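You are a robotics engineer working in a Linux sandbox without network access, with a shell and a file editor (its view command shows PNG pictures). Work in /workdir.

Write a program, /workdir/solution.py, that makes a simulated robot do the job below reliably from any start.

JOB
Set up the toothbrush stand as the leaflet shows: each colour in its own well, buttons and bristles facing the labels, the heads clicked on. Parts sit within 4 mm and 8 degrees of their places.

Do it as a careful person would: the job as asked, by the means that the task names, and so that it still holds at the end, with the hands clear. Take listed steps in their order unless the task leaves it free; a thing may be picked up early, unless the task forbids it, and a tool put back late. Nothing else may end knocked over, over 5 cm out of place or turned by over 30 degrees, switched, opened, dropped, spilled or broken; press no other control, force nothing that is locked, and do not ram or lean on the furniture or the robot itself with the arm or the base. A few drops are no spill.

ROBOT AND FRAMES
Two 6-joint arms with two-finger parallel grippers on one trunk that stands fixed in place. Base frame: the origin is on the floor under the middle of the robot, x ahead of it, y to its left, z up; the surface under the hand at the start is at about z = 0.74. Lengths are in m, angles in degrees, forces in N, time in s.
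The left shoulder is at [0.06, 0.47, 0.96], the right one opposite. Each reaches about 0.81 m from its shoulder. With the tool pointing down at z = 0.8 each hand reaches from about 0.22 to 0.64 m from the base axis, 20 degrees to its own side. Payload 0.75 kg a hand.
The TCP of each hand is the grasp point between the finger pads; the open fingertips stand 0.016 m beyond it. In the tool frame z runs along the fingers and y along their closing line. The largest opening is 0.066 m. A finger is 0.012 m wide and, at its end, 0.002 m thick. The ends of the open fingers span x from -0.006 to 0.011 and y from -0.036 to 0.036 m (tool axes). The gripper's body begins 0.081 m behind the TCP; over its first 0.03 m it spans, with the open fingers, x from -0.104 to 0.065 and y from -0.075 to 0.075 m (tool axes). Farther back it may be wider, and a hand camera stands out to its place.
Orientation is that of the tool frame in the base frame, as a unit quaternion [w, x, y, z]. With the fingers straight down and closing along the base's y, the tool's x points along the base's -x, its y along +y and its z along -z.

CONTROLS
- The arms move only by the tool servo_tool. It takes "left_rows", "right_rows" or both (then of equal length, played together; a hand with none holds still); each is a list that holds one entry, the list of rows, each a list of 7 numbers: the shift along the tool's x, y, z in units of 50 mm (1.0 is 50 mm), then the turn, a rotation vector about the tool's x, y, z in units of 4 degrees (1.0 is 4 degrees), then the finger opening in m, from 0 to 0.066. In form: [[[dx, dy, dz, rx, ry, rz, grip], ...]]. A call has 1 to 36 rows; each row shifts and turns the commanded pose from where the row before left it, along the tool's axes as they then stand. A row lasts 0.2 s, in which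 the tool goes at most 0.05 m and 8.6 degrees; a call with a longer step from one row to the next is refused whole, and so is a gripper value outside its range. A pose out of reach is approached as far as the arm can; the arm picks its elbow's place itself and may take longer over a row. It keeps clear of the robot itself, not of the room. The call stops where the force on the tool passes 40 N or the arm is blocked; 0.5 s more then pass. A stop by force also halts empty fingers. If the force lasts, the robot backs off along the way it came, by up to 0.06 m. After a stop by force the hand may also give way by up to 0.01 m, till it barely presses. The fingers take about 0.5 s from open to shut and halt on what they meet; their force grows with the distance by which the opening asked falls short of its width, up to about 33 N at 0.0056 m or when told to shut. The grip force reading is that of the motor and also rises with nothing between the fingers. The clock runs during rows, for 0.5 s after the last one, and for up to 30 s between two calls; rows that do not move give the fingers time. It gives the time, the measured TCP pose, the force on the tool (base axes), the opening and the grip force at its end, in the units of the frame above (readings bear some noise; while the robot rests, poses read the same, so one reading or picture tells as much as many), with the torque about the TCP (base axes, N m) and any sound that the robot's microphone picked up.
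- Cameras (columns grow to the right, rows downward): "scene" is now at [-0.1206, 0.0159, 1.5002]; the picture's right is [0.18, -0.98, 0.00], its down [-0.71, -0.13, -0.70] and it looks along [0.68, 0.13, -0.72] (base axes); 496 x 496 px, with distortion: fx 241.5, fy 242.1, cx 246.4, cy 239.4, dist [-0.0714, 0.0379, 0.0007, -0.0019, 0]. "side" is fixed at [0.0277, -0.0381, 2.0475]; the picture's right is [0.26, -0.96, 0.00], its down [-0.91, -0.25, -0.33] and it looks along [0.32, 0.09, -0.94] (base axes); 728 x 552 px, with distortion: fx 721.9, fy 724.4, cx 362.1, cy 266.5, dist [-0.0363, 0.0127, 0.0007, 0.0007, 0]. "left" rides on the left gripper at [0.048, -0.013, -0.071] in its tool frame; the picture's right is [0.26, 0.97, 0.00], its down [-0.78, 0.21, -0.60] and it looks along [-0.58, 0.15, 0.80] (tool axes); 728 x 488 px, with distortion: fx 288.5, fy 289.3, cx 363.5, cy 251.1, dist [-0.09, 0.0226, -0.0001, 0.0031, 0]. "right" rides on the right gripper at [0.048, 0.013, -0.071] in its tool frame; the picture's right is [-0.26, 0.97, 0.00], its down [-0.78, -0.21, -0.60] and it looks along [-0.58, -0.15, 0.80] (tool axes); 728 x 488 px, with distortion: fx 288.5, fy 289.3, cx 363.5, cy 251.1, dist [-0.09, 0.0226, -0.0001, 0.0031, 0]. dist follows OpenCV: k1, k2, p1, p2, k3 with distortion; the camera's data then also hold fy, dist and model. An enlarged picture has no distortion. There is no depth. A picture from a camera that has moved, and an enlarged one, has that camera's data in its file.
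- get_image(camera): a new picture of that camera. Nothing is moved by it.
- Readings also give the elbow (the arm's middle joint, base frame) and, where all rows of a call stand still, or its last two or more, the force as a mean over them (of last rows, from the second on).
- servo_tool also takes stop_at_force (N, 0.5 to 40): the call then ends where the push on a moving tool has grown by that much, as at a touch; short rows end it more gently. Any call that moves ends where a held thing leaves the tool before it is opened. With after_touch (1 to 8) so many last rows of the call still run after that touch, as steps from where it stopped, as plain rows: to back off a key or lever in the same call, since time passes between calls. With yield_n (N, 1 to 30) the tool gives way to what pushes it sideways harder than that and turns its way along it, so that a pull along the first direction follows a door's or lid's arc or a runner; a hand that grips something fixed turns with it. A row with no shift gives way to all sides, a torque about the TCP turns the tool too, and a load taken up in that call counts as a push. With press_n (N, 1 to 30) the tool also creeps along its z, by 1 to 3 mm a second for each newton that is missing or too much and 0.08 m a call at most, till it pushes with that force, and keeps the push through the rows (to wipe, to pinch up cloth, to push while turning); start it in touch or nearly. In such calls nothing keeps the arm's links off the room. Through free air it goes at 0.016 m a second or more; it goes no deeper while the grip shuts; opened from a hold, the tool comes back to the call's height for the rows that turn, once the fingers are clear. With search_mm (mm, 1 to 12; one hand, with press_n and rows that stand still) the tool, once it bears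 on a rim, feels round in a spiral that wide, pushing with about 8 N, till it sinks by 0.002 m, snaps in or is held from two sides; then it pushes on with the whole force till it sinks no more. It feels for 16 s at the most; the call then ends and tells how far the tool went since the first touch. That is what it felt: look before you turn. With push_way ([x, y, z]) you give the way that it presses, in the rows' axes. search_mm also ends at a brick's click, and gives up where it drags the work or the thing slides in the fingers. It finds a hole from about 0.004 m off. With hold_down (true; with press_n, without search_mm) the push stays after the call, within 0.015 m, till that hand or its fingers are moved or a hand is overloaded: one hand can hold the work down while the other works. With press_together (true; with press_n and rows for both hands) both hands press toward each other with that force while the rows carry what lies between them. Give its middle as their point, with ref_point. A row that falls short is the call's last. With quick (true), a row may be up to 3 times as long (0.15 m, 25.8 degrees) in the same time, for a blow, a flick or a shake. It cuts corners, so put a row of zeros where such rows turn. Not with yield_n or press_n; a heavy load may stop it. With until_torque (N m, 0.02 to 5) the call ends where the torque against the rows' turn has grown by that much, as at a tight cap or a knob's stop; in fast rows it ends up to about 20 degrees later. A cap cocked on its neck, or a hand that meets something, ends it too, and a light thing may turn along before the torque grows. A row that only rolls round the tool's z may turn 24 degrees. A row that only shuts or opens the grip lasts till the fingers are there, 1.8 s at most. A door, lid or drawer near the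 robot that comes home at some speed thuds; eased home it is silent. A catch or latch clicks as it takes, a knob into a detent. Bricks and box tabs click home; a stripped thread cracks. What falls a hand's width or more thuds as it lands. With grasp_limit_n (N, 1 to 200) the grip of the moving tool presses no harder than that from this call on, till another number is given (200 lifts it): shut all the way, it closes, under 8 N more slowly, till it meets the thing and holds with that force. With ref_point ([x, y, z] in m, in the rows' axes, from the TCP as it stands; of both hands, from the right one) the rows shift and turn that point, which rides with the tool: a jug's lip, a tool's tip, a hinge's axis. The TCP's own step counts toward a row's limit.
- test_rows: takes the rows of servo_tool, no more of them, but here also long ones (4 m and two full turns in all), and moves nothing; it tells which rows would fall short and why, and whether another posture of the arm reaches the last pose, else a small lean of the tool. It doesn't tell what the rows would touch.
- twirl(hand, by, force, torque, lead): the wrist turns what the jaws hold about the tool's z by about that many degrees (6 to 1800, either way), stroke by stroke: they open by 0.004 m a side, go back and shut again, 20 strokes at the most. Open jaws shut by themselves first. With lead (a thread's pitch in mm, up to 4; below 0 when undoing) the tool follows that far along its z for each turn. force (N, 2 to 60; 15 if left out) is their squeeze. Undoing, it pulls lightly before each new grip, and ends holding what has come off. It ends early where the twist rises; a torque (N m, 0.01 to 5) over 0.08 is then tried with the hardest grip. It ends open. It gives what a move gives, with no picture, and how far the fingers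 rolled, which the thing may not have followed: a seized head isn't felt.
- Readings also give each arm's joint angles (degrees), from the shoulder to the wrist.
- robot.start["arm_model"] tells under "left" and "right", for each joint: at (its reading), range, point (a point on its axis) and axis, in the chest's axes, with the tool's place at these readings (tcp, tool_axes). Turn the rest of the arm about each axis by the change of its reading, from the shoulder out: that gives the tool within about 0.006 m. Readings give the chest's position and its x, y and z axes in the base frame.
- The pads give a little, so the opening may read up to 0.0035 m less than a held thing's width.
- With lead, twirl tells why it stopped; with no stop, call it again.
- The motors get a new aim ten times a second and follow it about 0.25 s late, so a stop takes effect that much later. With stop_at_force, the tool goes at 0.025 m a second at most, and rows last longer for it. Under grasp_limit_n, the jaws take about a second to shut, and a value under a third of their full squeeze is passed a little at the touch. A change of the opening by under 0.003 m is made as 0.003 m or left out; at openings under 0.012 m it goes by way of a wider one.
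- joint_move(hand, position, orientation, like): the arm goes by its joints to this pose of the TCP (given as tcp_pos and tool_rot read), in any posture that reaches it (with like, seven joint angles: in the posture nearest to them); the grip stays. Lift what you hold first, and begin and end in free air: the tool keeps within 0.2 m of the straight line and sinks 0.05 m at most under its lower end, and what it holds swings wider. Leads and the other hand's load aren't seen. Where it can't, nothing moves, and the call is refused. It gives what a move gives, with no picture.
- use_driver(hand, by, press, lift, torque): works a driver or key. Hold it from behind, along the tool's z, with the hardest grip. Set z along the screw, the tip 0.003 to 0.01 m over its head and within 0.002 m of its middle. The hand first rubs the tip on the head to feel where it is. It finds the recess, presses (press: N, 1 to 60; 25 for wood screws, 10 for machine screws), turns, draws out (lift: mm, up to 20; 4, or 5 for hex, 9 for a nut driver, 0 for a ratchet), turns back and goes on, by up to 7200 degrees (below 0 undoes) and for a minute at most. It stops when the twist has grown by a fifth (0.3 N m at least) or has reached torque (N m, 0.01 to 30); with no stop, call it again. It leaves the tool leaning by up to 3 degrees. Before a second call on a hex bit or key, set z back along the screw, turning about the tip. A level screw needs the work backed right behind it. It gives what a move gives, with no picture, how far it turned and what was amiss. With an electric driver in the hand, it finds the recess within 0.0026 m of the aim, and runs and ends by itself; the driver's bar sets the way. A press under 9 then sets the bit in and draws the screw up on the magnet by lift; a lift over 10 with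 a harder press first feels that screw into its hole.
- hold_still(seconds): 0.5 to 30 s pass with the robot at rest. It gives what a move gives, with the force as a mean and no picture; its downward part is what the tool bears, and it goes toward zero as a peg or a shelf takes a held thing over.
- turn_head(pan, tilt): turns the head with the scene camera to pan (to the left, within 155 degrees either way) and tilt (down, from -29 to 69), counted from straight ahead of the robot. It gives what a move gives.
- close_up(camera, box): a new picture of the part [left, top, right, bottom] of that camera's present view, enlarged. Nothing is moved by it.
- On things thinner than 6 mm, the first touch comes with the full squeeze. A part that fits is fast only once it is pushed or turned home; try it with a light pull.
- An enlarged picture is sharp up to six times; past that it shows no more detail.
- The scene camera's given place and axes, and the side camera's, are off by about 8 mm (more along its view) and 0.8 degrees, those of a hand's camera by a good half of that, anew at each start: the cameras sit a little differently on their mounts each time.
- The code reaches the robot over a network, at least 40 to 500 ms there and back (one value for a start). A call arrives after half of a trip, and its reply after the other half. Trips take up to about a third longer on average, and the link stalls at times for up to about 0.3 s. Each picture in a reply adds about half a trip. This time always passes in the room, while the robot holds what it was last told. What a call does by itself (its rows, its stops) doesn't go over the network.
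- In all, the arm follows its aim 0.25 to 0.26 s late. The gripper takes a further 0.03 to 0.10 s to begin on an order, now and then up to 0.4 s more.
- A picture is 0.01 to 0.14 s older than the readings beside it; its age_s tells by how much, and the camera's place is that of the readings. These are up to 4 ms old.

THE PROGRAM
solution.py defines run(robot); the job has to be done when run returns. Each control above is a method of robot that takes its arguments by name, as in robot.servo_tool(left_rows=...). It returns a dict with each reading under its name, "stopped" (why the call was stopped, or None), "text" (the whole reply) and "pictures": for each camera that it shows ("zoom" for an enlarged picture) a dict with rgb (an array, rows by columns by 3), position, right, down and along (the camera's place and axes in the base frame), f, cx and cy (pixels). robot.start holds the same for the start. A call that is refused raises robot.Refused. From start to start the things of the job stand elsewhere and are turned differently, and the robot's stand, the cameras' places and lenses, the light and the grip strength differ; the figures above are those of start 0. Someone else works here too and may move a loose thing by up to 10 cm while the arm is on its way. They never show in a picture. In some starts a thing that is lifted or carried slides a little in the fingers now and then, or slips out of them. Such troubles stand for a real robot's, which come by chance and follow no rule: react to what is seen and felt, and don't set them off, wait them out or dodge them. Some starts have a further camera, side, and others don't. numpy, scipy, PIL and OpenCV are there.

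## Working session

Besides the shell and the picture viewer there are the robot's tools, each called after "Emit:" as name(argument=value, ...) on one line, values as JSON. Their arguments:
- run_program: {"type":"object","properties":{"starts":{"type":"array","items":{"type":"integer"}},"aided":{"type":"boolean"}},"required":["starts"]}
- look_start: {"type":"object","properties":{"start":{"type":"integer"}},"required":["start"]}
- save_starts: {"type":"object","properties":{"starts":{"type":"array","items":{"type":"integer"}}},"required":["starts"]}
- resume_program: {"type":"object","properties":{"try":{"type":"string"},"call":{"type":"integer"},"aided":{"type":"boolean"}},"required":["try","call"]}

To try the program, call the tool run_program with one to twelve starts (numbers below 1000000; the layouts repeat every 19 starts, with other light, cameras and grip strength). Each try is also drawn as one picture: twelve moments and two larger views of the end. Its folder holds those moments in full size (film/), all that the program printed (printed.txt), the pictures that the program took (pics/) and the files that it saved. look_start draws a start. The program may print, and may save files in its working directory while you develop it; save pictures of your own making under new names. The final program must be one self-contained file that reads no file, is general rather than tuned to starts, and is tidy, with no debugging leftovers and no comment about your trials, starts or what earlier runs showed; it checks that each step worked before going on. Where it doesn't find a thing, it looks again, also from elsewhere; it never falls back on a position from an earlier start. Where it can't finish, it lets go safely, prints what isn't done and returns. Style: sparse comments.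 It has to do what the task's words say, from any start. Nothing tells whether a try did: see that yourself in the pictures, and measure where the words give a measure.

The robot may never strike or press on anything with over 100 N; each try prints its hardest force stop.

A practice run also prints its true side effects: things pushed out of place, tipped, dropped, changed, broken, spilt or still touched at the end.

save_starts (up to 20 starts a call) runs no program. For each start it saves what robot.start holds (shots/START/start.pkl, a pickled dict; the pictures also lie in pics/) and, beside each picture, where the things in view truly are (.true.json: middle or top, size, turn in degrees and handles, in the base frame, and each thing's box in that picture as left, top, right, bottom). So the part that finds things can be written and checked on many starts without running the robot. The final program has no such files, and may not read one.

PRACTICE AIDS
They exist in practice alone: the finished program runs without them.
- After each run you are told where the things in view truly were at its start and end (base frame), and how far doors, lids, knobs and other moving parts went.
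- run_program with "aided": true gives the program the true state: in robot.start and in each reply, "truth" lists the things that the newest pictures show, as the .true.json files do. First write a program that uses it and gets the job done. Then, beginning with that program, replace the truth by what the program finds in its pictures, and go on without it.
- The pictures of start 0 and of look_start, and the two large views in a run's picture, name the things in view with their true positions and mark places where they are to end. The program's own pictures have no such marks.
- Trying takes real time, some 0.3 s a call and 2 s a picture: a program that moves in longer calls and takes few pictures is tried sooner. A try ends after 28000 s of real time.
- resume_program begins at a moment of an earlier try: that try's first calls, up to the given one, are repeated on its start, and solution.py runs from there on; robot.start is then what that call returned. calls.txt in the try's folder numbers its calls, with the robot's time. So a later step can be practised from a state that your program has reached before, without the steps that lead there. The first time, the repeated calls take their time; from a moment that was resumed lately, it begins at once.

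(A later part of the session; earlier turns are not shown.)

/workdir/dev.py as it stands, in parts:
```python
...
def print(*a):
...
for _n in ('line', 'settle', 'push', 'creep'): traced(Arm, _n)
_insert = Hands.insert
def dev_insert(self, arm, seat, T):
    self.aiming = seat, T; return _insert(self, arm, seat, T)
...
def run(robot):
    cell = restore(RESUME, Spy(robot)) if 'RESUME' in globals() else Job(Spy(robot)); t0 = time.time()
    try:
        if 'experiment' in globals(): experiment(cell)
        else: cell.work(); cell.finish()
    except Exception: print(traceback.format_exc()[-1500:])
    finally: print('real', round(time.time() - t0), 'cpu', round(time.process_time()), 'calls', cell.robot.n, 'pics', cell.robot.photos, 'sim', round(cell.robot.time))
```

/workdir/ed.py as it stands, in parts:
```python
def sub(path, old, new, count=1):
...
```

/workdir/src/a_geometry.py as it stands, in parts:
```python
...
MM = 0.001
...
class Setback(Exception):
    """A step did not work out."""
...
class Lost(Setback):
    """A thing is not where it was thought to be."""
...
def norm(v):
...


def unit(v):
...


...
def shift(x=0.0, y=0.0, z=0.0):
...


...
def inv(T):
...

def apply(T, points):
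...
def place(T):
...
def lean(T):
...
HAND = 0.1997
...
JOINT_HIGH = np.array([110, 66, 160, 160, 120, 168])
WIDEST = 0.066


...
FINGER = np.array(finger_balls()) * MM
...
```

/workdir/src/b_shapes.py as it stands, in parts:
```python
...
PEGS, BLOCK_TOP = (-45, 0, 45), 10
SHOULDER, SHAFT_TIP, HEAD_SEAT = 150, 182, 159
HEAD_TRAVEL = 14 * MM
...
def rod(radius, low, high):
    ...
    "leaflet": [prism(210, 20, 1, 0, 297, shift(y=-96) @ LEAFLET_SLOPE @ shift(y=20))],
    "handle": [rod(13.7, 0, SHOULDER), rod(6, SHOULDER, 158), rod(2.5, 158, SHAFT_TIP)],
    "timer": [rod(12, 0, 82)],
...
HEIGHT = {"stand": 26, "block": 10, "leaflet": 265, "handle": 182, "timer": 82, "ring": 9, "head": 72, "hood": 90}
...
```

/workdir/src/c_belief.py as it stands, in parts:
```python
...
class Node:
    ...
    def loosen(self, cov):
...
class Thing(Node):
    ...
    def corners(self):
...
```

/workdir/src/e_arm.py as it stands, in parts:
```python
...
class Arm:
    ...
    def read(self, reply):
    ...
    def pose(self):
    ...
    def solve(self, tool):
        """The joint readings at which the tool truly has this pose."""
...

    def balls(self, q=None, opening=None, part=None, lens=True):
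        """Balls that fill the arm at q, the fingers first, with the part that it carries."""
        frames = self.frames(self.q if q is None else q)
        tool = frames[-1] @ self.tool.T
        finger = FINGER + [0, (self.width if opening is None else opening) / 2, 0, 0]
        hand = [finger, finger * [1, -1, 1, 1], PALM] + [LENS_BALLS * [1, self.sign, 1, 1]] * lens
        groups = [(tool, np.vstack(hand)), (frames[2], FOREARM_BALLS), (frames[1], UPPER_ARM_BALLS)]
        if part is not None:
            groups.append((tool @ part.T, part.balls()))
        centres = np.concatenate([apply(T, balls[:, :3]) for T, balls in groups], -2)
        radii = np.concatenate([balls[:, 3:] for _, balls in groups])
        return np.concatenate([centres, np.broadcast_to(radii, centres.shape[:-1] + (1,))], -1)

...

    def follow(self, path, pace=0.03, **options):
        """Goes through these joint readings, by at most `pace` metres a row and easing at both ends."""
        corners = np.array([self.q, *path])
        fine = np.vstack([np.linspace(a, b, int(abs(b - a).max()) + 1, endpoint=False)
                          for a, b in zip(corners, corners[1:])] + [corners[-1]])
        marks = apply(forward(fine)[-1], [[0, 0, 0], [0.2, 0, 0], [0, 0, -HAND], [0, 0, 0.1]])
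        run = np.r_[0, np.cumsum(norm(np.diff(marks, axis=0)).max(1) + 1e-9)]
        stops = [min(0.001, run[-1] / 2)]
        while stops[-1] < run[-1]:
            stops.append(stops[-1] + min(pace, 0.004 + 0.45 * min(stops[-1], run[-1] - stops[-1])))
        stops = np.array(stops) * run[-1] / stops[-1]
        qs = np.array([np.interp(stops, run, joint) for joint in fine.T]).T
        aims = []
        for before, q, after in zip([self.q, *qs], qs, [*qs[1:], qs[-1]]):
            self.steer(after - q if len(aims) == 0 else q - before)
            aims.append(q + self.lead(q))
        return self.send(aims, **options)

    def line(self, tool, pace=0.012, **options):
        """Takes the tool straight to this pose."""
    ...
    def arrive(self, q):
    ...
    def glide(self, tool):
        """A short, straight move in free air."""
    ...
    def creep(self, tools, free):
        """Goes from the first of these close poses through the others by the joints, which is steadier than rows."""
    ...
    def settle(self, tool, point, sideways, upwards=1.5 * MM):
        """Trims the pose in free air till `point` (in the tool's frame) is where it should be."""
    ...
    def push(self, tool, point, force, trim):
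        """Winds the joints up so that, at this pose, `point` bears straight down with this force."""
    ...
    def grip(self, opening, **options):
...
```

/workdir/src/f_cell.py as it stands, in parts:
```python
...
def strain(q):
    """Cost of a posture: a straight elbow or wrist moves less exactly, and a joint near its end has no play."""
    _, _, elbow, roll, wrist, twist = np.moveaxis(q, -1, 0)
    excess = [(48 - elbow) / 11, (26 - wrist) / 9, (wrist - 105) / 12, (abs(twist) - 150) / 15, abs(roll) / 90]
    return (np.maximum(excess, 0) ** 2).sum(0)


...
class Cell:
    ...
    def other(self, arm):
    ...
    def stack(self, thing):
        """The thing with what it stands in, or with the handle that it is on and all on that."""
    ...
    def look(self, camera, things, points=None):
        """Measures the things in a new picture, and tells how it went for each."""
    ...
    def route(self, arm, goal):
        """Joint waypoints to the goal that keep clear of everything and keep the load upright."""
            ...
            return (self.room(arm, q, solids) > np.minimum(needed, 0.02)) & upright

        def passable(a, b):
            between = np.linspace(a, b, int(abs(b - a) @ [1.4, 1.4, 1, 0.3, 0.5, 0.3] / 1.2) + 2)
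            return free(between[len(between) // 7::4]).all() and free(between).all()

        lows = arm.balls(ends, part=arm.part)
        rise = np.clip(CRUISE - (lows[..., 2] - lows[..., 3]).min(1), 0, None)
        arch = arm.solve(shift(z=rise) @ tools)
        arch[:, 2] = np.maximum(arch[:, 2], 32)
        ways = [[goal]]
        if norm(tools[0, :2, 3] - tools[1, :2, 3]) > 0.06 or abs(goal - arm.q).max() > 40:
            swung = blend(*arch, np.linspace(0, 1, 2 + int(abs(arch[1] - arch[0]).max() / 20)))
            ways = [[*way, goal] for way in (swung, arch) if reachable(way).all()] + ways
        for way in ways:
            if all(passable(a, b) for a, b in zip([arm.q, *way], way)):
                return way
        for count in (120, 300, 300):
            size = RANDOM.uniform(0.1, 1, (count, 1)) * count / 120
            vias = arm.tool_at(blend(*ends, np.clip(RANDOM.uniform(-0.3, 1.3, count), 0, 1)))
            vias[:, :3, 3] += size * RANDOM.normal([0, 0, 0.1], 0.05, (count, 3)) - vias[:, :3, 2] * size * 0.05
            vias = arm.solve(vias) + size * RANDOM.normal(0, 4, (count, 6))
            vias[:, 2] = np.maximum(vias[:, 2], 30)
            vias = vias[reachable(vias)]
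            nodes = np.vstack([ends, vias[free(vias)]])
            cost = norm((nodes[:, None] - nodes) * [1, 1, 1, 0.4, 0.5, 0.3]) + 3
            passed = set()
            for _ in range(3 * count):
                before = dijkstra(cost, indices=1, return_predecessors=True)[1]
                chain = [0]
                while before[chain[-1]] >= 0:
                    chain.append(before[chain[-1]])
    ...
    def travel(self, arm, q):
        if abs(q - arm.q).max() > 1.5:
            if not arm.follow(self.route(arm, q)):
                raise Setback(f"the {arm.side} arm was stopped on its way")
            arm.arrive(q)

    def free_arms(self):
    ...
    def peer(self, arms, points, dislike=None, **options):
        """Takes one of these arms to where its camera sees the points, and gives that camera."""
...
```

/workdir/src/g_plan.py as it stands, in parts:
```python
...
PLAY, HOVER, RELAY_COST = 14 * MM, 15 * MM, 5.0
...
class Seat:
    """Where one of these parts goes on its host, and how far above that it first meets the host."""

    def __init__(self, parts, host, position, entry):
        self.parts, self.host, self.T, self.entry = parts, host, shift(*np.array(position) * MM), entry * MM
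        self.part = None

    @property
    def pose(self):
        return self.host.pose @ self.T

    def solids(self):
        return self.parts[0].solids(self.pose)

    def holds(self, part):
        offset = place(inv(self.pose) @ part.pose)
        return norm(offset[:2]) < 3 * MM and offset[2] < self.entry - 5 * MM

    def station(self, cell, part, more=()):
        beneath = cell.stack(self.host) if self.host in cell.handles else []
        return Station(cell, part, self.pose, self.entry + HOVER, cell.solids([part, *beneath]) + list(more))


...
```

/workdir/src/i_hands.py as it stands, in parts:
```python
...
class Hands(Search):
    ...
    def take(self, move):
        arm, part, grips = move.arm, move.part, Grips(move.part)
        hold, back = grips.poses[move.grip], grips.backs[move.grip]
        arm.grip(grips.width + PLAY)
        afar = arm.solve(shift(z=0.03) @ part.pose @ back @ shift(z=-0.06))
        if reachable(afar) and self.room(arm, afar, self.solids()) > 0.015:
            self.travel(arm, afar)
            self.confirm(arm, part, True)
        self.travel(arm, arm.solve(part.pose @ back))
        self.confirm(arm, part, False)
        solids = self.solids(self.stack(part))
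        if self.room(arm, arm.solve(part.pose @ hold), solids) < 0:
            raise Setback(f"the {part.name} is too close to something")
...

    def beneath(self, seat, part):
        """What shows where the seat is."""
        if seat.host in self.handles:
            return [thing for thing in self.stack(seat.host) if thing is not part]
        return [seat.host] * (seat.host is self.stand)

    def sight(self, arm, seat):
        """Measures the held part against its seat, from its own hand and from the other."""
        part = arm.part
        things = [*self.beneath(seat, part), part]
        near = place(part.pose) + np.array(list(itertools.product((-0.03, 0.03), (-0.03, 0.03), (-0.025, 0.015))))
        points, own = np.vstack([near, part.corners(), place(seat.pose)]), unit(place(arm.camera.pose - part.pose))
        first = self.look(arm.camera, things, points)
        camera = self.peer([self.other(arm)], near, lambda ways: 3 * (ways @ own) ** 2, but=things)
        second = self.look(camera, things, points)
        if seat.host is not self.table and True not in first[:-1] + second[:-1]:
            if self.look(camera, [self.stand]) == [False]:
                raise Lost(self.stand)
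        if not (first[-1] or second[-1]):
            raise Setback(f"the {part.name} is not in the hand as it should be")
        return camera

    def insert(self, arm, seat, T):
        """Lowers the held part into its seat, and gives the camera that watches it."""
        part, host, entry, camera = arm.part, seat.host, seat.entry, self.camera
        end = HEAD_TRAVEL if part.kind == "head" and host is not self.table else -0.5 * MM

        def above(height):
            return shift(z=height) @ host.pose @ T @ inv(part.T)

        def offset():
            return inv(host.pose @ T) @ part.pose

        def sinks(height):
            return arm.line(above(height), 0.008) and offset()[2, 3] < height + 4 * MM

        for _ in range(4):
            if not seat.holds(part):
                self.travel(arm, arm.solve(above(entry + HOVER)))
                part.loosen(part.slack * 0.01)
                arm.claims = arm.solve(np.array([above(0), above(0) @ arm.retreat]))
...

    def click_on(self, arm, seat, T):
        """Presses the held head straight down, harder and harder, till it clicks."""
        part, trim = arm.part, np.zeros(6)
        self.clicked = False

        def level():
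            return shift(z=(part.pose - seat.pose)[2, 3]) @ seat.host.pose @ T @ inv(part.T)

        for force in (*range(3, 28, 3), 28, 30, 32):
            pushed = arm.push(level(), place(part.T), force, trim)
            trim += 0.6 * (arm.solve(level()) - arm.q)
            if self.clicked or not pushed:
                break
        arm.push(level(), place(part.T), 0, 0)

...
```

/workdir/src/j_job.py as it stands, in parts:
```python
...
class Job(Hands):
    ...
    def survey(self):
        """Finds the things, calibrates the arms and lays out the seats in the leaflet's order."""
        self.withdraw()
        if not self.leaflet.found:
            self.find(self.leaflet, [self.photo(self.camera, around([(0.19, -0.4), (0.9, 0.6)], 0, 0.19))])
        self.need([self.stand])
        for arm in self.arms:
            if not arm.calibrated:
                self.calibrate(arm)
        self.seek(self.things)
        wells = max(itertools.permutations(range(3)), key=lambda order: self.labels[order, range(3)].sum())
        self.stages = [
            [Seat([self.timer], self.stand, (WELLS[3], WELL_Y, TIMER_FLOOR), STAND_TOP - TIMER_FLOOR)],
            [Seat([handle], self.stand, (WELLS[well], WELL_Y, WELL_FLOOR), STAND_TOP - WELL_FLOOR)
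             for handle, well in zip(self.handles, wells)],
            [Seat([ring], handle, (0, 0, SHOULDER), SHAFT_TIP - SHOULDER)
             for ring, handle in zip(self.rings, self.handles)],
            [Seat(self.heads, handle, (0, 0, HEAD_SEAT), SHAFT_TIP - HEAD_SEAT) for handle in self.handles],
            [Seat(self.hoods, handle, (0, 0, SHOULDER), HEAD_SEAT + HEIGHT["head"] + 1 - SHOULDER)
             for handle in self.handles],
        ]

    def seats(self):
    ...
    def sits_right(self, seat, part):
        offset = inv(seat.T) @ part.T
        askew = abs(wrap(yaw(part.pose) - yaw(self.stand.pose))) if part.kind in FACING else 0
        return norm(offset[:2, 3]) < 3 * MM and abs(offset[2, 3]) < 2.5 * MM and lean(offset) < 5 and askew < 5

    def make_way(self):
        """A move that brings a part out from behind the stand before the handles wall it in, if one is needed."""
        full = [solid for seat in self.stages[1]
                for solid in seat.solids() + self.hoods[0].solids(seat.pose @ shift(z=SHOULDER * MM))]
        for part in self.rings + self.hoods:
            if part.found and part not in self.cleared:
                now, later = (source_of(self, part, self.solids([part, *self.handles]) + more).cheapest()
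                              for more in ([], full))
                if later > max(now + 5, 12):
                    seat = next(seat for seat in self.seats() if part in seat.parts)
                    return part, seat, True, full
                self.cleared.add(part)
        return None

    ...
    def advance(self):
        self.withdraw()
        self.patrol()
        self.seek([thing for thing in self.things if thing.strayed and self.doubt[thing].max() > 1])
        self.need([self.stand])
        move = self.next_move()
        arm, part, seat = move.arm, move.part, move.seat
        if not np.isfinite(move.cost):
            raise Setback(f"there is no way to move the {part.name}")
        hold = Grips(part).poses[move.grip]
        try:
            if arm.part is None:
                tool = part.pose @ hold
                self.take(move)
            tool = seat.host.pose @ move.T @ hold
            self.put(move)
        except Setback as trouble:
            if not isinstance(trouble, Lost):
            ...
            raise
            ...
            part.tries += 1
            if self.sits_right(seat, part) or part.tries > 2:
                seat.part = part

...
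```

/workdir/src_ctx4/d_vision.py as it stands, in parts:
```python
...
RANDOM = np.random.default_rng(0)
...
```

```bash
cd /workdir && cp -r src src_ctx5 && cat > /tmp/p1.py <<'EOF'
from ed import sub
# --- reach
sub('src/e_arm.py', '''    def balls(self, q=None, opening=None, part=None, lens=True):
        """Balls that fill the arm at q, the fingers first, with the part that it carries."""
        frames = self.frames(self.q if q is None else q)
        tool = frames[-1] @ self.tool.T
        finger = FINGER + [0, (self.width if opening is None else opening) / 2, 0, 0]
''', '''    def drawn_in(self, tools):
        """These poses, brought in to where the elbow is well bent: a straight arm reads its friction as a push."""
        wrists = apply(tools, -HAND * Z) - place(self.mount)
        return shift(*wrists.T * np.minimum(EASY_REACH / norm(wrists) - 1, 0)) @ tools

    def balls(self, q=None, opening=None, part=None, lens=True):
        """Balls that fill the arm at q, the fingers first, with the part that it carries."""
        frames = self.frames(self.q if q is None else q)
        tool = frames[-1] @ self.tool.T
        finger = FINGER + [0, (opening or max(self.width, self.opening)) / 2, 0, 0]
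''')
sub('src/a_geometry.py', 'WIDEST = 0.066\n', 'EASY_REACH = 0.578\nWIDEST = 0.066\n')
sub('src/f_cell.py', '''        arch = arm.solve(shift(z=rise) @ tools)
        arch[:, 2] = np.maximum(arch[:, 2], 32)
''', '''        arch = arm.solve(arm.drawn_in(shift(z=rise) @ tools))
''')
sub('src/f_cell.py', '''            vias = arm.solve(vias) + size * RANDOM.normal(0, 4, (count, 6))
            vias[:, 2] = np.maximum(vias[:, 2], 30)
''', '''            vias = arm.solve(arm.drawn_in(vias)) + size * RANDOM.normal(0, 4, (count, 6))
            vias[:, 2] = np.maximum(vias[:, 2], 42)
''')
sub('src/f_cell.py', '(48 - elbow) / 11', '(50 - elbow) / 8')
sub('src/f_cell.py', '''        if abs(q - arm.q).max() > 1.5:
            if not arm.follow(self.route(arm, q)):
                raise Setback(f"the {arm.side} arm was stopped on its way")
            arm.arrive(q)
''', '''        if abs(q - arm.q).max() > 1.5:
            if not any(arm.follow(self.route(arm, q), 0.03 if arm.part else 0.042) for _ in range(2)):
                raise Setback(f"the {arm.side} arm was stopped on its way")
            arm.arrive(q)
''')
sub('src/e_arm.py', 'def follow(self, path, pace=0.03, **options):', 'def follow(self, path, pace, **options):')
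sub('src/i_hands.py', '''        arm.grip(grips.width + PLAY)
        afar''', '''        arm.opening = grips.width + PLAY
        afar''')

# --- gates
sub('src/g_plan.py', '''    """Where one of these parts goes on its host, and how far above that it first meets the host."""

    def __init__(self, parts, host, position, entry):
        self.parts, self.host, self.T, self.entry = parts, host, shift(*np.array(position) * MM), entry * MM
        self.part = None
''', '''    """Where one of these parts goes on its host, and the heights above that at which it has to find its way in."""

    def __init__(self, parts, host, position, *gates):
        self.parts, self.host, self.T = parts, host, shift(*np.array(position) * MM)
        self.gates, self.entry = [gate * MM for gate in gates], gates[0] * MM
        self.part, self.good = None, False
''')
sub('src/j_job.py', '''(0, 0, SHOULDER), SHAFT_TIP - SHOULDER)''', '''(0, 0, SHOULDER), SHAFT_TIP - SHOULDER, COLLAR - SHOULDER)''')
sub('src/j_job.py', '''HEAD_SEAT + HEIGHT["head"] + 1 - SHOULDER)''', '''HEAD_SEAT + HEIGHT["head"] + 1 - SHOULDER, HEIGHT["ring"])''')
sub('src/b_shapes.py', 'SHOULDER, SHAFT_TIP, HEAD_SEAT = 150, 182, 159', 'SHOULDER, COLLAR, HEAD_SEAT, SHAFT_TIP = 150, 158, 159, 182')
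sub('src/b_shapes.py', 'rod(6, SHOULDER, 158), rod(2.5, 158, SHAFT_TIP)', 'rod(6, SHOULDER, COLLAR), rod(2.5, COLLAR, SHAFT_TIP)')
sub('src/j_job.py', '''            if self.sits_right(seat, part) or part.tries > 2:
''', '''            seat.good = self.sits_right(seat, part)
            if seat.good or part.tries > 2:
''')
sub('src/j_job.py', '''for seat in self.seats()
                if not (seat.part and self.sits_right(seat, seat.part))]''', '''for seat in self.seats() if not seat.good]''')
sub('src/j_job.py', '''        return norm(offset[:2, 3]) < 3 * MM and abs(offset[2, 3]) < 2.5 * MM and lean(offset) < 5 and askew < 5''',
 '''        return norm(offset[:2, 3]) < 3.5 * MM and abs(offset[2, 3]) < 2.5 * MM and lean(offset) < 5 and askew < 5''')

s = open('src/i_hands.py').read()
a, b = s.index('    def beneath('), s.index('    def click_on(')
s = s[:a] + '''    def beneath(self, seat, part):
        """What shows where the seat is; what lies inside a hood does not show truly."""
        if seat.host not in self.handles:
            return [seat.host] * (seat.host is self.stand)
        rim = part.pose[2, 3] if part.kind == "hood" else np.inf
        return [thing for thing in self.stack(seat.host)
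                if thing is seat.host or thing is not part and thing.pose[2, 3] + thing.height < rim]

    def sight(self, arm, seat, camera):
        """Measures the held part against its seat, from its own hand and from the other, whose camera it gives."""
        part = arm.part
        things = [*self.beneath(seat, part), part]
        box = np.array(list(itertools.product((-0.03, 0.03), (-0.03, 0.03), (-0.025, 0.015))))
        near = np.vstack([place(part.pose) + box, apply(seat.pose, Z * seat.gates[-1]) + box / 2])
        points, own = np.vstack([near, part.corners()]), unit(place(arm.camera.pose - part.pose))
        first = self.look(arm.camera, things, points)
        camera = camera or self.peer([self.other(arm)], near, lambda ways: 3 * (ways @ own) ** 2, but=things)
        second = self.look(camera, things, points)
        if seat.host is not self.table and True not in first[:-1] + second[:-1]:
            if self.look(camera, [self.stand]) == [False]:
                raise Lost(self.stand)
        if not (first[-1] or second[-1]):
            raise Setback(f"the {part.name} is not in the hand as it should be")
        return camera

    def insert(self, arm, seat, T):
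        """Lowers the held part into its seat, gate by gate, and gives the camera that watches it."""
        part, host, camera = arm.part, seat.host, None
        end = HEAD_TRAVEL if part.kind == "head" and host is not self.table else -0.5 * MM

        def above(height):
            return shift(z=height) @ host.pose @ T @ inv(part.T)

        def offset():
            return inv(host.pose @ T) @ part.pose

        def sinks(gate, floor):
            start = max(offset()[2, 3], floor + MM)
            for height in np.linspace(start, floor, 2 + int((start - floor) / 0.02))[1:]:
                arm.line(above(height), 0.008)
                if offset()[2, 3] > height + 3 * MM:
                    arm.line(above(height - 4 * MM), 0.008)
                if offset()[2, 3] > max(height + 4 * MM, gate - 4 * MM):
                    return False
            return True

        def seated():
            self.look(arm.camera, [part])
            return norm(offset()[:2, 3]) < 3.5 * MM and offset()[2, 3] < end + 4 * MM and lean(offset()) < 5

        if seat.holds(part) and sinks(end, end) and seated():
            return self.camera
        gates = list(seat.gates)
        for _ in range(len(gates) + 5):
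            gate = gates[0]
            if offset()[2, 3] < gate + 8 * MM and norm(offset()[:2, 3]) < 0.02:
                arm.line(shift(z=gate + HOVER - offset()[2, 3]) @ arm.tool.pose)
                host.loosen(host.slack * 0.01 if host is not self.table else 0)
            if gate == seat.entry:
                self.travel(arm, arm.solve(above(gate + HOVER)))
                arm.claims = arm.solve(np.array([above(0), above(0) @ arm.retreat]))
            part.loosen(part.slack * 0.01)
            camera = self.sight(arm, seat, camera)
            arm.glide(above(gate + 10 * MM))
            arm.creep(above(gate + np.linspace(10, 3, 4) * MM), True)
            arm.settle(above(gate + 3 * MM), place(part.T), 0.8 * MM, 2.5 * MM)
            arm.creep(above(np.arange(gate + 3 * MM, max(gate - 6 * MM, end), -2 * MM)), False)
            if len(gates) > 1:
                gates = gates[sinks(gate, gates[1] + HOVER):]
            elif sinks(gate, end) and seated():
                return camera
        arm.line(shift(z=seat.entry + HOVER - offset()[2, 3]) @ arm.tool.pose)
        raise Setback(f"the {part.name} does not go in")

''' + s[b:]
open('src/i_hands.py', 'w').write(s)

# dev: control trace
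sub('dev.py', '''_insert = Hands.insert
''', '''TRACE = []
_lead = Arm.lead
def dev_lead(self, q):
    self.want = q; return _lead(self, q)
Arm.lead = dev_lead
_drive = Arm.drive
def dev_drive(self, control, **k):
    import sys; q0 = self.q
    try: return _drive(self, control, **k)
    finally:
        f = sys._getframe(1); names = []
        while f and len(names) < 5: names.append(f.f_code.co_name); f = f.f_back
        r = self.cell.robot
        TRACE.append(dict(n=r.n, t=r.time, side=self.side, control=control, by=names, q0=q0, q=self.q, aim=self.aim, want=getattr(self, 'want', None), way=self.way.copy(), learnt=self.learnt.copy(), force=r.last.get(self.side + '_force'), width=self.width, part=self.part and self.part.name))
Arm.drive = dev_drive
_insert = Hands.insert
''')
sub('dev.py', '''    finally: print('real',''', '''    finally: pickle.dump(TRACE, open('trace.pkl', 'wb')); print('real',''')
EOF
python3 /tmp/p1.py && ./build.sh dev.py && cat dry.py off.py | head -120
```

```text
2109 solution.py
exec(open('off.py').read())
import traceback
N=dict(calls=0,pics=0); OUT=[]; GAP=[]
def send(self,aims,rest=1,**o):
    N['calls']+=1
    if len(aims):
        c=self.cell; qs=np.array(aims)
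        if not getattr(c,'close',0): GAP.append(c.room(self,qs,c.solids([self.part])).min())
        self.q=self.aim=aims[-1]
    if self.opening>0: self.width=self.opening
    elif 'grasp_limit_n' in o: self.width=2*RADIUS[self.cell.errand[0].kind]*MM-.001
    return True
Arm.send=send; Arm.jump=lambda s,aim:send(s,[aim]); Arm.lead=lambda s,q:0*q; Arm.learn=lambda s,q:None
def push(s,*a): s.q=s.solve(shift(z=-.014*(not s.cell.clicked))@s.tool.pose); s.cell.clicked=True; return True
Arm.push=push
_line=Arm.line
def line_(s,*a,**k):
    s.cell.close=1; r=_line(s,*a,**k); s.cell.close=0; return r
Arm.line=line_
_creep=Arm.creep
def creep_(s,*a,**k):
    s.cell.close=1; _creep(s,*a,**k); s.cell.close=0
Arm.creep=creep_
def photo(s,cam,pts):
    N['pics']+=1; b=cam.box(pts); k=cam.size[0]/(b[2]-b[0]); p=object.__new__(Picture); p.camera=cam; p.f=cam.lens[0,0]*k; p.centre=(cam.lens[:2,2]-b[:2])*k; p.size=cam.size.astype(int); return p
Cell.photo=photo
def measure(s,p,t):
    n=len(s.viewer(p,t)(inv(p.camera.pose)@t.pose))
    if n<14 and t is (s.errand or [0])[0]: OUT.append(f'({p.camera.name} blind)')
    return True if n>=14 else None
Cell.measure=measure
Search.front=lambda s,p,t:(0,15,0); Search.patrol=Search.calibrate=Search.comb=lambda *a:None
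_put=Hands.put
def put(s,m):
    _put(s,m); OUT.append(f"{m.part.kind[:4]} {m.arm.side[0]} t{TILTS[m.grip[0]]} c{m.cost:.0f}"+(f' via{m.T[:2,3]}' if m.seat.host is s.table else ''))
Hands.put=put
_peer=Cell.peer
def peer(s,*a,**k):
    c=_peer(s,*a,**k)
    if c is s.camera: OUT.append('(no vantage)')
    return c
Cell.peer=peer
_route=Cell.route
def route(s,arm,goal):
    try: return _route(s,arm,goal)
    except Setback:
        import inspect
        print('NOWAY',len(OUT),[f.function for f in inspect.stack()[1:5]],arm.side,arm.part and arm.part.name,arm.q.round(),goal.round(),'room',s.room(arm,np.array([arm.q,goal]),s.solids([arm.part]))*1e3,place(arm.tool_at(np.array([arm.q,goal])))); raise
Cell.route=route
for s in map(int,sys.argv[1:]):
    c=offline(s,Job); t0=time.time(); N.update(calls=0,pics=0); OUT.clear(); GAP.clear(); c.labels=np.eye(3)
    if not c.leaflet.known: c.leaflet.rest(c.table,shift(.78,.1,.74)@turn(2,-90),0,0)
    for h in c.heads: h.rest(c.block,inv(c.block.pose)@h.pose,0,IN_SEAT)
    for h in c.handles: h.faced=False
    for k,t in enumerate(c.rings):
        if not t.known: t.rest(c.table,shift(.3+.04*k,.6,.74),0,IN_SEAT)
    try: c.work(); c.finish()
    except Exception: print(traceback.format_exc()[-1200:])
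    print(s,'|'.join(OUT),N,'gap',round(min(GAP)*1e3,1),'cpu',round(time.time()-t0),flush=True)
# offline cell from a saved start with true poses
import pickle,json,glob,time,sys
OFFLINE=True
exec(''.join(open(f).read() for f in sorted(glob.glob('/workdir/src/[a-z]_*.py'))))
_d=open('/workdir/dev.py').read(); exec(_d[_d.index('TRUE_NAME ='):_d.index('def run(robot)')])
np.set_printoptions(precision=2,suppress=True,linewidth=200)
class R:
    class Refused(Exception): pass
def truth_of(s):
    T={}
    for f in glob.glob(f'/workdir/shots/{s}/pics/*.true.json'):
        for t in json.load(open(f))['things']: T[(t['name'],tuple(t['centre']))]=t
    return list(T.values())
def offline(s,cls=None):
    r=R(); r.start=pickle.load(open(f'/workdir/shots/{s}/start.pkl','rb')); r.truth=truth_of(s); c=(cls or Cell)(r); seed(c,r.truth)
    for a in c.arms: a.q=a.home
    return c
```

```bash
cd /workdir && (OMP_NUM_THREADS=1 timeout 550 python3 dry.py 0 2 4 6 8 10 12 14 16 18 > /tmp/d1.txt 2>&1 & OMP_NUM_THREADS=1 timeout 550 python3 dry.py 1 3 5 7 9 11 13 15 17 > /tmp/d2.txt 2>&1; wait); cat /tmp/d1.txt /tmp/d2.txt | cut -c1-420
```

```text
Done.
0 time r t25 c0|hand l t20 c0|hand l t20 c0|hand l t20 c0|ring l t15 c0|ring l t15 c0|ring l t15 c0|head l t30 c0|head r t45 c1|head r t35 c1|hood r t35 c0|hood l t40 c1|hood r t75 c5 {'calls': 439, 'pics': 105} gap 10.8 cpu 30
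not in truth leaflet
Done.
2 time r t20 c5 via[ 0.35 -0.06]|time l t20 c0|hand l t35 c1|hand l t20 c0|hand l t45 c2|ring l t20 c0|ring l t15 c0|ring l t15 c0|head r t25 c6 via[ 0.31 -0.1 ]|head l t30 c0|head r t30 c6 via[ 0.31 -0.1 ]|head l t30 c0|head r t30 c6 via[ 0.31 -0.14]|head l t35 c0|hood l t30 c0|hood l t30 c0|hood r t30 c5 via[ 0.35 -0.14]|hood l t35 c0 {'calls': 557, 'pics': 139} gap 10.7 cpu 45
not in truth leaflet
Done.
4 time r t25 c0|hand l t20 c0|hand l t20 c0|hand l t15 c0|ring l t15 c0|ring l t20 c0|ring l t25 c0|head l t30 c1|head l t40 c4|head r t45 c1|hood l t30 c0|hood r t35 c5 via[0.35 0.14]|hood l t35 c0|hood r t50 c1 {'calls': 461, 'pics': 111} gap 10.8 cpu 49
not in truth leaflet
Done.
6 time l t25 c0|hand l t20 c0|hand l t20 c0|hand l t15 c0|ring l t15 c0|ring l t15 c0|ring l t15 c0|head l t20 c1|head l t30 c1|head l t30 c0|hood l t30 c0|hood l t25 c0|hood r t60 c2 {'calls': 439, 'pics': 105} gap 9.4 cpu 28
not in truth leaflet
Done.
8 time r t30 c0|hand l t65 c4|hand l t35 c0|hand l t25 c0|ring r t50 c3|ring l t35 c1|ring l t25 c0|head r t35 c9 via[ 0.39 -0.3 ]|head r t55 c3|head r t45 c3|head r t45 c1|hood r t60 c2|hood l t50 c1|hood l t35 c0 {'calls': 459, 'pics': 110} gap 10.8 cpu 47
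Done.
10 time r t45 c1|hand l t20 c0|hand l t15 c0|hand l t20 c0|ring l t15 c0|ring l t15 c0|ring l t15 c0|head l t30 c0|head l t30 c0|head l t50 c2|hood l t35 c0|hood l t35 c0|hood l t45 c0 {'calls': 441, 'pics': 106} gap 10.8 cpu 30
Done.
12 time l t20 c0|hand l t20 c0|hand l t15 c0|hand l t15 c0|ring l t15 c0|ring l t15 c0|ring l t15 c0|head l t55 c3|head l t30 c1|head r t20 c6 via[ 0.39 -0.3 ]|head r t50 c0|hood l t35 c0|hood l t50 c2|hood r t50 c1 {'calls': 465, 'pics': 113} gap 10.8 cpu 31
not in truth leaflet
Done.
14 time r t30 c0|hand l t15 c0|hand l t15 c0|hand l t15 c0|ring l t15 c0|ring r t45 c1|ring l t15 c0|head l t30 c6 via[0.51 0.46]|head l t35 c0|head r t40 c5|head r t40 c1|hood l t25 c0|hood l t30 c0|hood l t30 c0 {'calls': 459, 'pics': 110} gap 10.8 cpu 45
Done.
16 time l t25 c0|hand l t20 c5 via[0.27 0.1 ]|hand r t20 c0|hand l t20 c5 via[0.31 0.1 ]|hand r t20 c0|hand l t55 c3|ring l t10 c5 via[0.31 0.1 ]|ring r t15 c0|ring l t50 c5|ring l t40 c1|head r t40 c3|head r t35 c3|head r t40 c4|hood r t35 c0|hood r t50 c1|hood l t50 c1 {'calls': 517, 'pics': 125} gap 9.9 cpu 45
not in truth leaflet
Done.
18 time r t25 c0|hand l t20 c0|hand l t15 c0|hand l t20 c0|ring l t15 c0|ring l t15 c0|ring l t15 c0|head r t35 c2|head l t55 c4|head r t30 c1|hood l t30 c0|hood l t30 c0|hood l t25 c0 {'calls': 439, 'pics': 105} gap 10.8 cpu 53
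not in truth leaflet
Done.
1 time r t30 c0|hand l t20 c0|hand l t15 c0|hand l t15 c0|ring l t15 c0|ring l t0 c0|ring l t15 c0|head l t25 c1|head l t35 c0|head r t40 c1|hood l t30 c0|hood r t60 c3|hood r t35 c5 via[0.27 0.14]|hood l t30 c0 {'calls': 465, 'pics': 113} gap 10.1 cpu 59
NOWAY 10 ['<genexpr>', 'travel', 'withdraw', 'advance'] left None [ -20.   54.   59.   17.   93. -148.] [ 13. -29. 117.   1.  47.  -2.] room [12.65 32.  ] [[0.52 0.36 0.8 ]
 [0.4  0.55 1.12]]
Done.
3 time l t20 c0|hand l t15 c0|hand l t15 c0|hand l t15 c0|ring l t15 c0|ring l t15 c0|ring l t15 c0|head l t25 c1|head l t15 c4|head l t30 c6 via[0.51 0.38]|head l t30 c0|hood l t30 c0|hood l t30 c0|hood r t25 c5 via[ 0.47 -0.02]|hood l t35 c0 {'calls': 488, 'pics': 119} gap 10.7 cpu 59
not in truth leaflet
Done.
5 time l t25 c0|hood l t40 c5 via[ 0.27 -0.18]|hand l t15 c0|hand l t15 c0|hand l t15 c0|ring l t15 c0|ring l t15 c0|ring l t15 c0|head l t55 c3|head l t40 c6 via[0.51 0.46]|head l t30 c0|head r t40 c6 via[ 0.31 -0.1 ]|head l t30 c0|hood l t35 c0|hood l t50 c2|hood r t30 c5 via[ 0.47 -0.02]|hood l t35 c0 {'calls': 535, 'pics': 133} gap 10.8 cpu 56
not in truth leaflet
Done.
7 time l t30 c0|hand l t25 c0|hand l t20 c0|hand l t15 c0|ring l t15 c0|ring l t20 c0|ring l t30 c1|head l t40 c3|head r t35 c6 via[0.31 0.14]|head l t30 c0|head r t35 c6 via[0.35 0.14]|head l t40 c0|hood l t40 c1|hood l t35 c0|hood l t30 c0 {'calls': 483, 'pics': 117} gap 10.8 cpu 36
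Done.
9 time l t25 c0|hood l t40 c5 via[ 0.27 -0.18]|hand l t20 c0|hand l t15 c0|hand l t15 c0|ring l t25 c0|ring l t15 c0|ring l t15 c0|head r t25 c6 via[ 0.31 -0.1 ]|head l t30 c0|head r t25 c6 via[0.27 0.14]|head l t30 c0|head r t25 c6 via[0.27 0.14]|head l t35 c0|hood l t35 c0|hood l t25 c0|hood l t30 c0 {'calls': 533, 'pics': 132} gap 10.7 cpu 41
not in truth leaflet
Done.
11 time l t25 c0|hand l t15 c0|hand l t20 c0|hand l t15 c0|ring l t15 c0|ring l t10 c0|ring l t15 c0|head l t30 c0|head r t50 c2|head r t35 c1|hood l t35 c0|hood l t30 c0|hood r t60 c3 {'calls': 437, 'pics': 104} gap 10.0 cpu 45
not in truth leaflet
Done.
13 time l t30 c0|hand l t20 c0|hand l t15 c0|hand l t20 c0|ring l t15 c0|ring l t15 c0|ring l t25 c0|head l t25 c0|head l t25 c0|head l t30 c1|hood l t35 c0|hood l t30 c0|hood r t30 c5 via[ 0.47 -0.06]|hood l t35 c0 {'calls': 461, 'pics': 111} gap 10.7 cpu 44
not in truth leaflet
Done.
15 time r t45 c1|hand l t20 c0|hand l t30 c1|hand l t20 c0|ring l t15 c0|(right blind)|ring l t30 c0|ring l t10 c0|head l t25 c1|head l t30 c0|head l t30 c0|hood l t30 c0|hood l t55 c3|hood r t30 c5 via[0.51 0.02]|hood l t35 c0 {'calls': 463, 'pics': 112} gap 10.3 cpu 41
not in truth leaflet
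Done.
17 time l t25 c0|hand l t15 c0|hand l t15 c0|hand l t15 c0|ring l t15 c0|ring l t10 c0|ring l t15 c0|head l t30 c0|head l t30 c0|head l t30 c0|hood l t25 c0|hood l t25 c0|hood l t40 c0 {'calls': 439, 'pics': 105} gap 10.8 cpu 48
```

Emit:
run_program(starts=[2,3,8,16], aided=true)

```text
start 2: the program ran to its end; ended at 1682 s after 882 calls; force stops 2, the hardest at 45 N; side effects: none; picture: runs/026_start2/film.png
truly, at the start (base frame, m): toothbrush stand middle [0.5, 0.169, 0.753], turned 112.0 degrees; pink brush handle middle [0.635, 0.349, 0.831], turned -82.0 degrees; pink ring middle [0.587, 0.364, 0.744], turned -148.0 degrees; brush hood middle [0.301, 0.165, 0.785], turned 172.0 degrees; blue brush handle middle [0.479, 0.342, 0.831], turned -73.0 degrees; blue ring middle [0.357, 0.115, 0.744], turned 2.0 degrees; brush hood middle [0.301, 0.087, 0.785], turned -68.0 degrees; green brush handle middle [0.637, 0.235, 0.831], turned -74.0 degrees; green ring middle [0.267, 0.291, 0.744], turned 121.0 degrees; brush hood middle [0.583, -0.2, 0.785], turned 164.0 degrees; sand timer middle [0.498, -0.232, 0.781], turned 128.0 degrees; brush head middle [0.502, -0.008, 0.786], turned -93.0 degrees; brush head middle [0.5, -0.053, 0.786], turned -93.0 degrees; brush head middle [0.497, -0.098, 0.786], turned -93.0 degrees; peg block middle [0.501, -0.053, 0.75], turned -93.0 degrees
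truly, at the end (base frame, m): toothbrush stand middle [0.5, 0.169, 0.753], turned 112.0 degrees; pink brush handle middle [0.525, 0.095, 0.837], turned 107.0 degrees; pink ring middle [0.525, 0.095, 0.9], turned -175.0 degrees; brush hood middle [0.507, 0.144, 0.941], turned 54.0 degrees; blue brush handle middle [0.506, 0.143, 0.837], turned 112.0 degrees; blue ring middle [0.506, 0.144, 0.9], turned 169.0 degrees; brush hood middle [0.525, 0.095, 0.941], turned 168.0 degrees; green brush handle middle [0.486, 0.192, 0.837], turned 111.0 degrees; green ring middle [0.486, 0.192, 0.9], turned -75.0 degrees; brush hood middle [0.487, 0.193, 0.941], turned 102.0 degrees; sand timer middle [0.467, 0.24, 0.791], turned -43.0 degrees; brush head middle [0.487, 0.192, 0.941], turned 112.0 degrees; brush head middle [0.507, 0.144, 0.941], turned 113.0 degrees; brush head middle [0.526, 0.095, 0.941], turned 111.0 degrees
  STOP 386 stopped in row 1 (left hand): the force on the tool passed its limit at 45 N (the readings are from after the stop); the commanded pose is now the mea
Setback: the green ring is not where it was
  LOSE green ring call 388 pic 84
  STOP 418 stopped in row 2 (left hand): the force on the tool passed its limit at 42 N (the readings are from after the stop); the commanded pose is now the mea
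Done.
real 1622 cpu 116 calls 882 pics 185 sim 1682

start 3: the program ran to its end; ended at 2375 s after 1238 calls; force stops 0; side effects: none; picture: runs/026_start3/film.png
truly, at the start (base frame, m): toothbrush stand middle [0.436, 0.224, 0.753], turned -175.0 degrees; pink brush handle middle [0.394, 0.401, 0.831], turned -88.0 degrees; pink ring middle [0.3, 0.311, 0.744], turned 177.0 degrees; brush hood middle [0.5, -0.184, 0.785], turned 96.0 degrees; blue brush handle middle [0.539, 0.36, 0.831], turned -114.0 degrees; blue ring middle [0.238, 0.245, 0.744], turned -93.0 degrees; brush hood middle [0.348, 0.083, 0.785], turned -5.0 degrees; green brush handle middle [0.484, 0.333, 0.831], turned -61.0 degrees; green ring middle [0.391, 0.495, 0.744], turned -79.0 degrees; brush hood middle [0.518, 0.133, 0.785], turned -69.0 degrees; sand timer middle [0.258, 0.072, 0.781], turned -114.0 degrees; brush head middle [0.301, -0.049, 0.786], turned -88.0 degrees; brush head middle [0.303, -0.094, 0.786], turned -88.0 degrees; brush head middle [0.305, -0.139, 0.786], turned -88.0 degrees; peg block middle [0.304, -0.094, 0.75], turned -88.0 degrees; toothbrush stand leaflet middle [0.708, 0.039, 0.873], turned -93.0 degrees
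truly, at the end (base frame, m): toothbrush stand middle [0.436, 0.224, 0.753], turned -175.0 degrees; pink brush handle middle [0.514, 0.226, 0.837], turned -160.0 degrees; pink ring middle [0.513, 0.226, 0.9], turned 10.0 degrees; brush hood middle [0.5, -0.184, 0.785], turned 96.0 degrees; blue brush handle middle [0.462, 0.222, 0.837], turned -175.0 degrees; blue ring middle [0.176, 0.273, 0.744], turned -97.0 degrees; brush hood middle [0.348, 0.083, 0.785], turned -5.0 degrees; green brush handle middle [0.411, 0.218, 0.837], turned -175.0 degrees; green ring middle [0.391, 0.495, 0.744], turned -79.0 degrees; brush hood middle [0.518, 0.133, 0.785], turned -69.0 degrees; sand timer middle [0.359, 0.214, 0.791], turned 50.0 degrees; brush head middle [0.301, -0.049, 0.786], turned -88.0 degrees; brush head middle [0.303, -0.094, 0.786], turned -88.0 degrees; brush head middle [0.305, -0.139, 0.786], turned -88.0 degrees
Setback: the pink ring does not go in
Setback: the pink ring does not go in
Setback: the pink ring does not go in
Setback: the pink ring does not go in
Setback: the pink ring does not go in
Setback: the pink ring does not go in
Setback: the pink ring does not go in
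Setback: the blue ring is not where it was
  LOSE blue ring call 1042 pic 180
Setback: no blue ring was found
Setback: no blue ring was found
Setback: no blue ring was found
Not done: blue ring on the blue handle, green ring on the green handle, head on the pink handle, head on the blue handle, head on the green handle, hood on the pink handle, hood on the blue handle, hood on the green handle
real 2452 cpu 121 calls 1238 pics 250 sim 2375

start 8: the program ran to its end; ended at 1204 s after 698 calls; force stops 0; side effects: none; picture: runs/026_start8/film.png
truly, at the start (base frame, m): toothbrush stand middle [0.533, 0.031, 0.753], turned 156.0 degrees; pink brush handle middle [0.591, 0.262, 0.831], turned -70.0 degrees; pink ring middle [0.378, 0.117, 0.744], turned -20.0 degrees; brush hood middle [0.534, 0.161, 0.785], turned 66.0 degrees; blue brush handle middle [0.662, 0.325, 0.831], turned -141.0 degrees; blue ring middle [0.345, 0.191, 0.744], turned -141.0 degrees; brush hood middle [0.282, -0.014, 0.785], turned -22.0 degrees; green brush handle middle [0.404, 0.234, 0.831], turned -52.0 degrees; green ring middle [0.552, 0.336, 0.744], turned 145.0 degrees; brush hood middle [0.337, -0.103, 0.785], turned -3.0 degrees; sand timer middle [0.281, -0.185, 0.781], turned -172.0 degrees; brush head middle [0.484, -0.114, 0.786], turned -88.0 degrees; brush head middle [0.486, -0.159, 0.786], turned -88.0 degrees; brush head middle [0.488, -0.204, 0.786], turned -88.0 degrees; peg block middle [0.487, -0.159, 0.75], turned -88.0 degrees
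truly, at the end (base frame, m): toothbrush stand middle [0.533, 0.031, 0.753], turned 156.0 degrees; pink brush handle middle [0.603, -0.005, 0.837], turned 154.0 degrees; pink ring middle [0.602, -0.006, 0.9], turned 10.0 degrees; brush hood middle [0.507, 0.038, 0.941], turned 38.0 degrees; blue brush handle middle [0.555, 0.016, 0.837], turned 153.0 degrees; blue ring middle [0.556, 0.016, 0.9], turned 8.0 degrees; brush hood middle [0.557, 0.016, 0.941], turned 95.0 degrees; green brush handle middle [0.508, 0.038, 0.837], turned 156.0 degrees; green ring middle [0.508, 0.038, 0.9], turned -11.0 degrees; brush hood middle [0.602, -0.007, 0.941], turned -112.0 degrees; sand timer middle [0.461, 0.059, 0.791], turned 60.0 degrees; brush head middle [0.508, 0.039, 0.941], turned 157.0 degrees; brush head middle [0.556, 0.017, 0.941], turned 157.0 degrees; brush head middle [0.603, -0.004, 0.941], turned 157.0 degrees
Done.
real 1190 cpu 82 calls 698 pics 138 sim 1204

start 16: the program ran to its end; ended at 1739 s after 1009 calls; force stops 0; side effects: none; picture: runs/026_start16/film.png
truly, at the start (base frame, m): toothbrush stand middle [0.489, -0.099, 0.753], turned 122.0 degrees; pink brush handle middle [0.553, 0.227, 0.831], turned -105.0 degrees; pink ring middle [0.421, 0.373, 0.744], turned 133.0 degrees; brush hood middle [0.465, 0.14, 0.785], turned -87.0 degrees; blue brush handle middle [0.511, 0.341, 0.831], turned -133.0 degrees; blue ring middle [0.363, 0.336, 0.744], turned 97.0 degrees; brush hood middle [0.527, 0.13, 0.785], turned 87.0 degrees; green brush handle middle [0.382, 0.19, 0.831], turned -48.0 degrees; green ring middle [0.347, 0.49, 0.744], turned 172.0 degrees; brush hood middle [0.33, -0.18, 0.785], turned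 18.0 degrees; sand timer middle [0.451, 0.199, 0.781], turned -47.0 degrees; brush head middle [0.262, -0.016, 0.786], turned -82.0 degrees; brush head middle [0.269, -0.06, 0.786], turned -82.0 degrees; brush head middle [0.275, -0.105, 0.786], turned -82.0 degrees; peg block middle [0.27, -0.06, 0.75], turned -82.0 degrees; toothbrush stand leaflet middle [0.707, 0.084, 0.873], turned -91.0 degrees
truly, at the end (base frame, m): toothbrush stand middle [0.489, -0.099, 0.753], turned 122.0 degrees; pink brush handle middle [0.527, -0.167, 0.837], turned 119.0 degrees; pink ring middle [0.528, -0.166, 0.9], turned -147.0 degrees; brush hood middle [0.5, -0.123, 0.941], turned -26.0 degrees; blue brush handle middle [0.5, -0.123, 0.837], turned 123.0 degrees; blue ring middle [0.5, -0.123, 0.9], turned -163.0 degrees; brush hood middle [0.529, -0.166, 0.941], turned -51.0 degrees; green brush handle middle [0.472, -0.079, 0.837], turned 119.0 degrees; green ring middle [0.472, -0.079, 0.9], turned 14.0 degrees; brush hood middle [0.471, -0.079, 0.941], turned -146.0 degrees; sand timer middle [0.443, -0.036, 0.791], turned 42.0 degrees; brush head middle [0.528, -0.166, 0.941], turned 123.0 degrees; brush head middle [0.501, -0.122, 0.941], turned 122.0 degrees; brush head middle [0.473, -0.078, 0.941], turned 137.0 degrees
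Not done: head on the green handle
real 1744 cpu 121 calls 1009 pics 201 sim 1739
```

```bash
cd /workdir
ls -la --time-style=full-iso runs/026_start*/log.txt runs/026_start*/state00*.pkl | head -20; grep -nE "TAKE|PUT|Setback|LOSE|STOP|REFUSED|TEXT" runs/026_start3/log.txt | cut -c1-150
```

```text
-rw-r--r-- 1 agent agent  37644 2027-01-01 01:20:37.704648232 +0000 runs/026_start16/log.txt
-rw-r--r-- 1 agent agent 583258 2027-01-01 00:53:40.745246956 +0000 runs/026_start16/state0043.pkl
-rw-r--r-- 1 agent agent 583616 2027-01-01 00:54:50.040947800 +0000 runs/026_start16/state0096.pkl
-rw-r--r-- 1 agent agent  33966 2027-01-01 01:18:37.492643162 +0000 runs/026_start2/log.txt
-rw-r--r-- 1 agent agent 583258 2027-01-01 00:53:38.911797874 +0000 runs/026_start2/state0043.pkl
-rw-r--r-- 1 agent agent 583930 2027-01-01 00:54:38.240487759 +0000 runs/026_start2/state0084.pkl
-rw-r--r-- 1 agent agent  47030 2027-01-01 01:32:26.116678111 +0000 runs/026_start3/log.txt
-rw-r--r-- 1 agent agent 583258 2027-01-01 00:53:48.003538597 +0000 runs/026_start3/state0043.pkl
-rw-r--r-- 1 agent agent 583616 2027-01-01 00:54:49.107428122 +0000 runs/026_start3/state0077.pkl
-rw-r--r-- 1 agent agent  28169 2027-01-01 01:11:24.428624896 +0000 runs/026_start8/log.txt
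-rw-r--r-- 1 agent agent 583258 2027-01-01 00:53:30.022445826 +0000 runs/026_start8/state0043.pkl
-rw-r--r-- 1 agent agent 583616 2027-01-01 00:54:25.241839822 +0000 runs/026_start8/state0077.pkl
73:TAKE timer left tilt 20 cost 0.0 call 44 t 124 
93:  PUT timer [-0.2 -0.2  0.5  0.1 -0.1 -0.4]   true[-3.1  4.8  0.5  0. ] 
97:TAKE pink handle left tilt 15 cost 0.1 call 87 t 229 
118:  PUT pink handle [-0.3  1.4 -0.8 -0.5 -0.2 -0.5] askew -0.5  true[-2.2  5.  -0.9 -0.1] 
122:TAKE blue handle left tilt 15 cost 0.0 call 131 t 337 
142:  PUT blue handle [-0.1  0.1  0.7 -0.   0.1  0.8] askew 0.8  true[-1.9  6.3  0.6  1.3] 
146:TAKE green handle left tilt 15 cost 0.1 call 177 t 443 
166:  PUT green handle [-0.4 -0.   0.7  0.1  0.1  0.2] askew 0.2  true[-1.3  5.8  0.7  0.7] 
167:TAKE pink ring left tilt 10 cost 0.0 call 217 t 537 
248:Setback: the pink ring does not go in
324:Setback: the pink ring does not go in
400:Setback: the pink ring does not go in
476:Setback: the pink ring does not go in
552:Setback: the pink ring does not go in
628:Setback: the pink ring does not go in
700:Setback: the pink ring does not go in
768:  PUT pink ring [ 0.3  0.2  0.2 -0.   0.  -0.1]   true[-1.3  7.2  0.4  0. ] 
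769:TAKE blue ring left tilt 10 cost 0.1 call 1035 t 1835 
772:Setback: the blue ring is not where it was
773:  LOSE blue ring call 1042 pic 180
792:Setback: no blue ring was found
811:Setback: no blue ring was found
830:Setback: no blue ring was found
```

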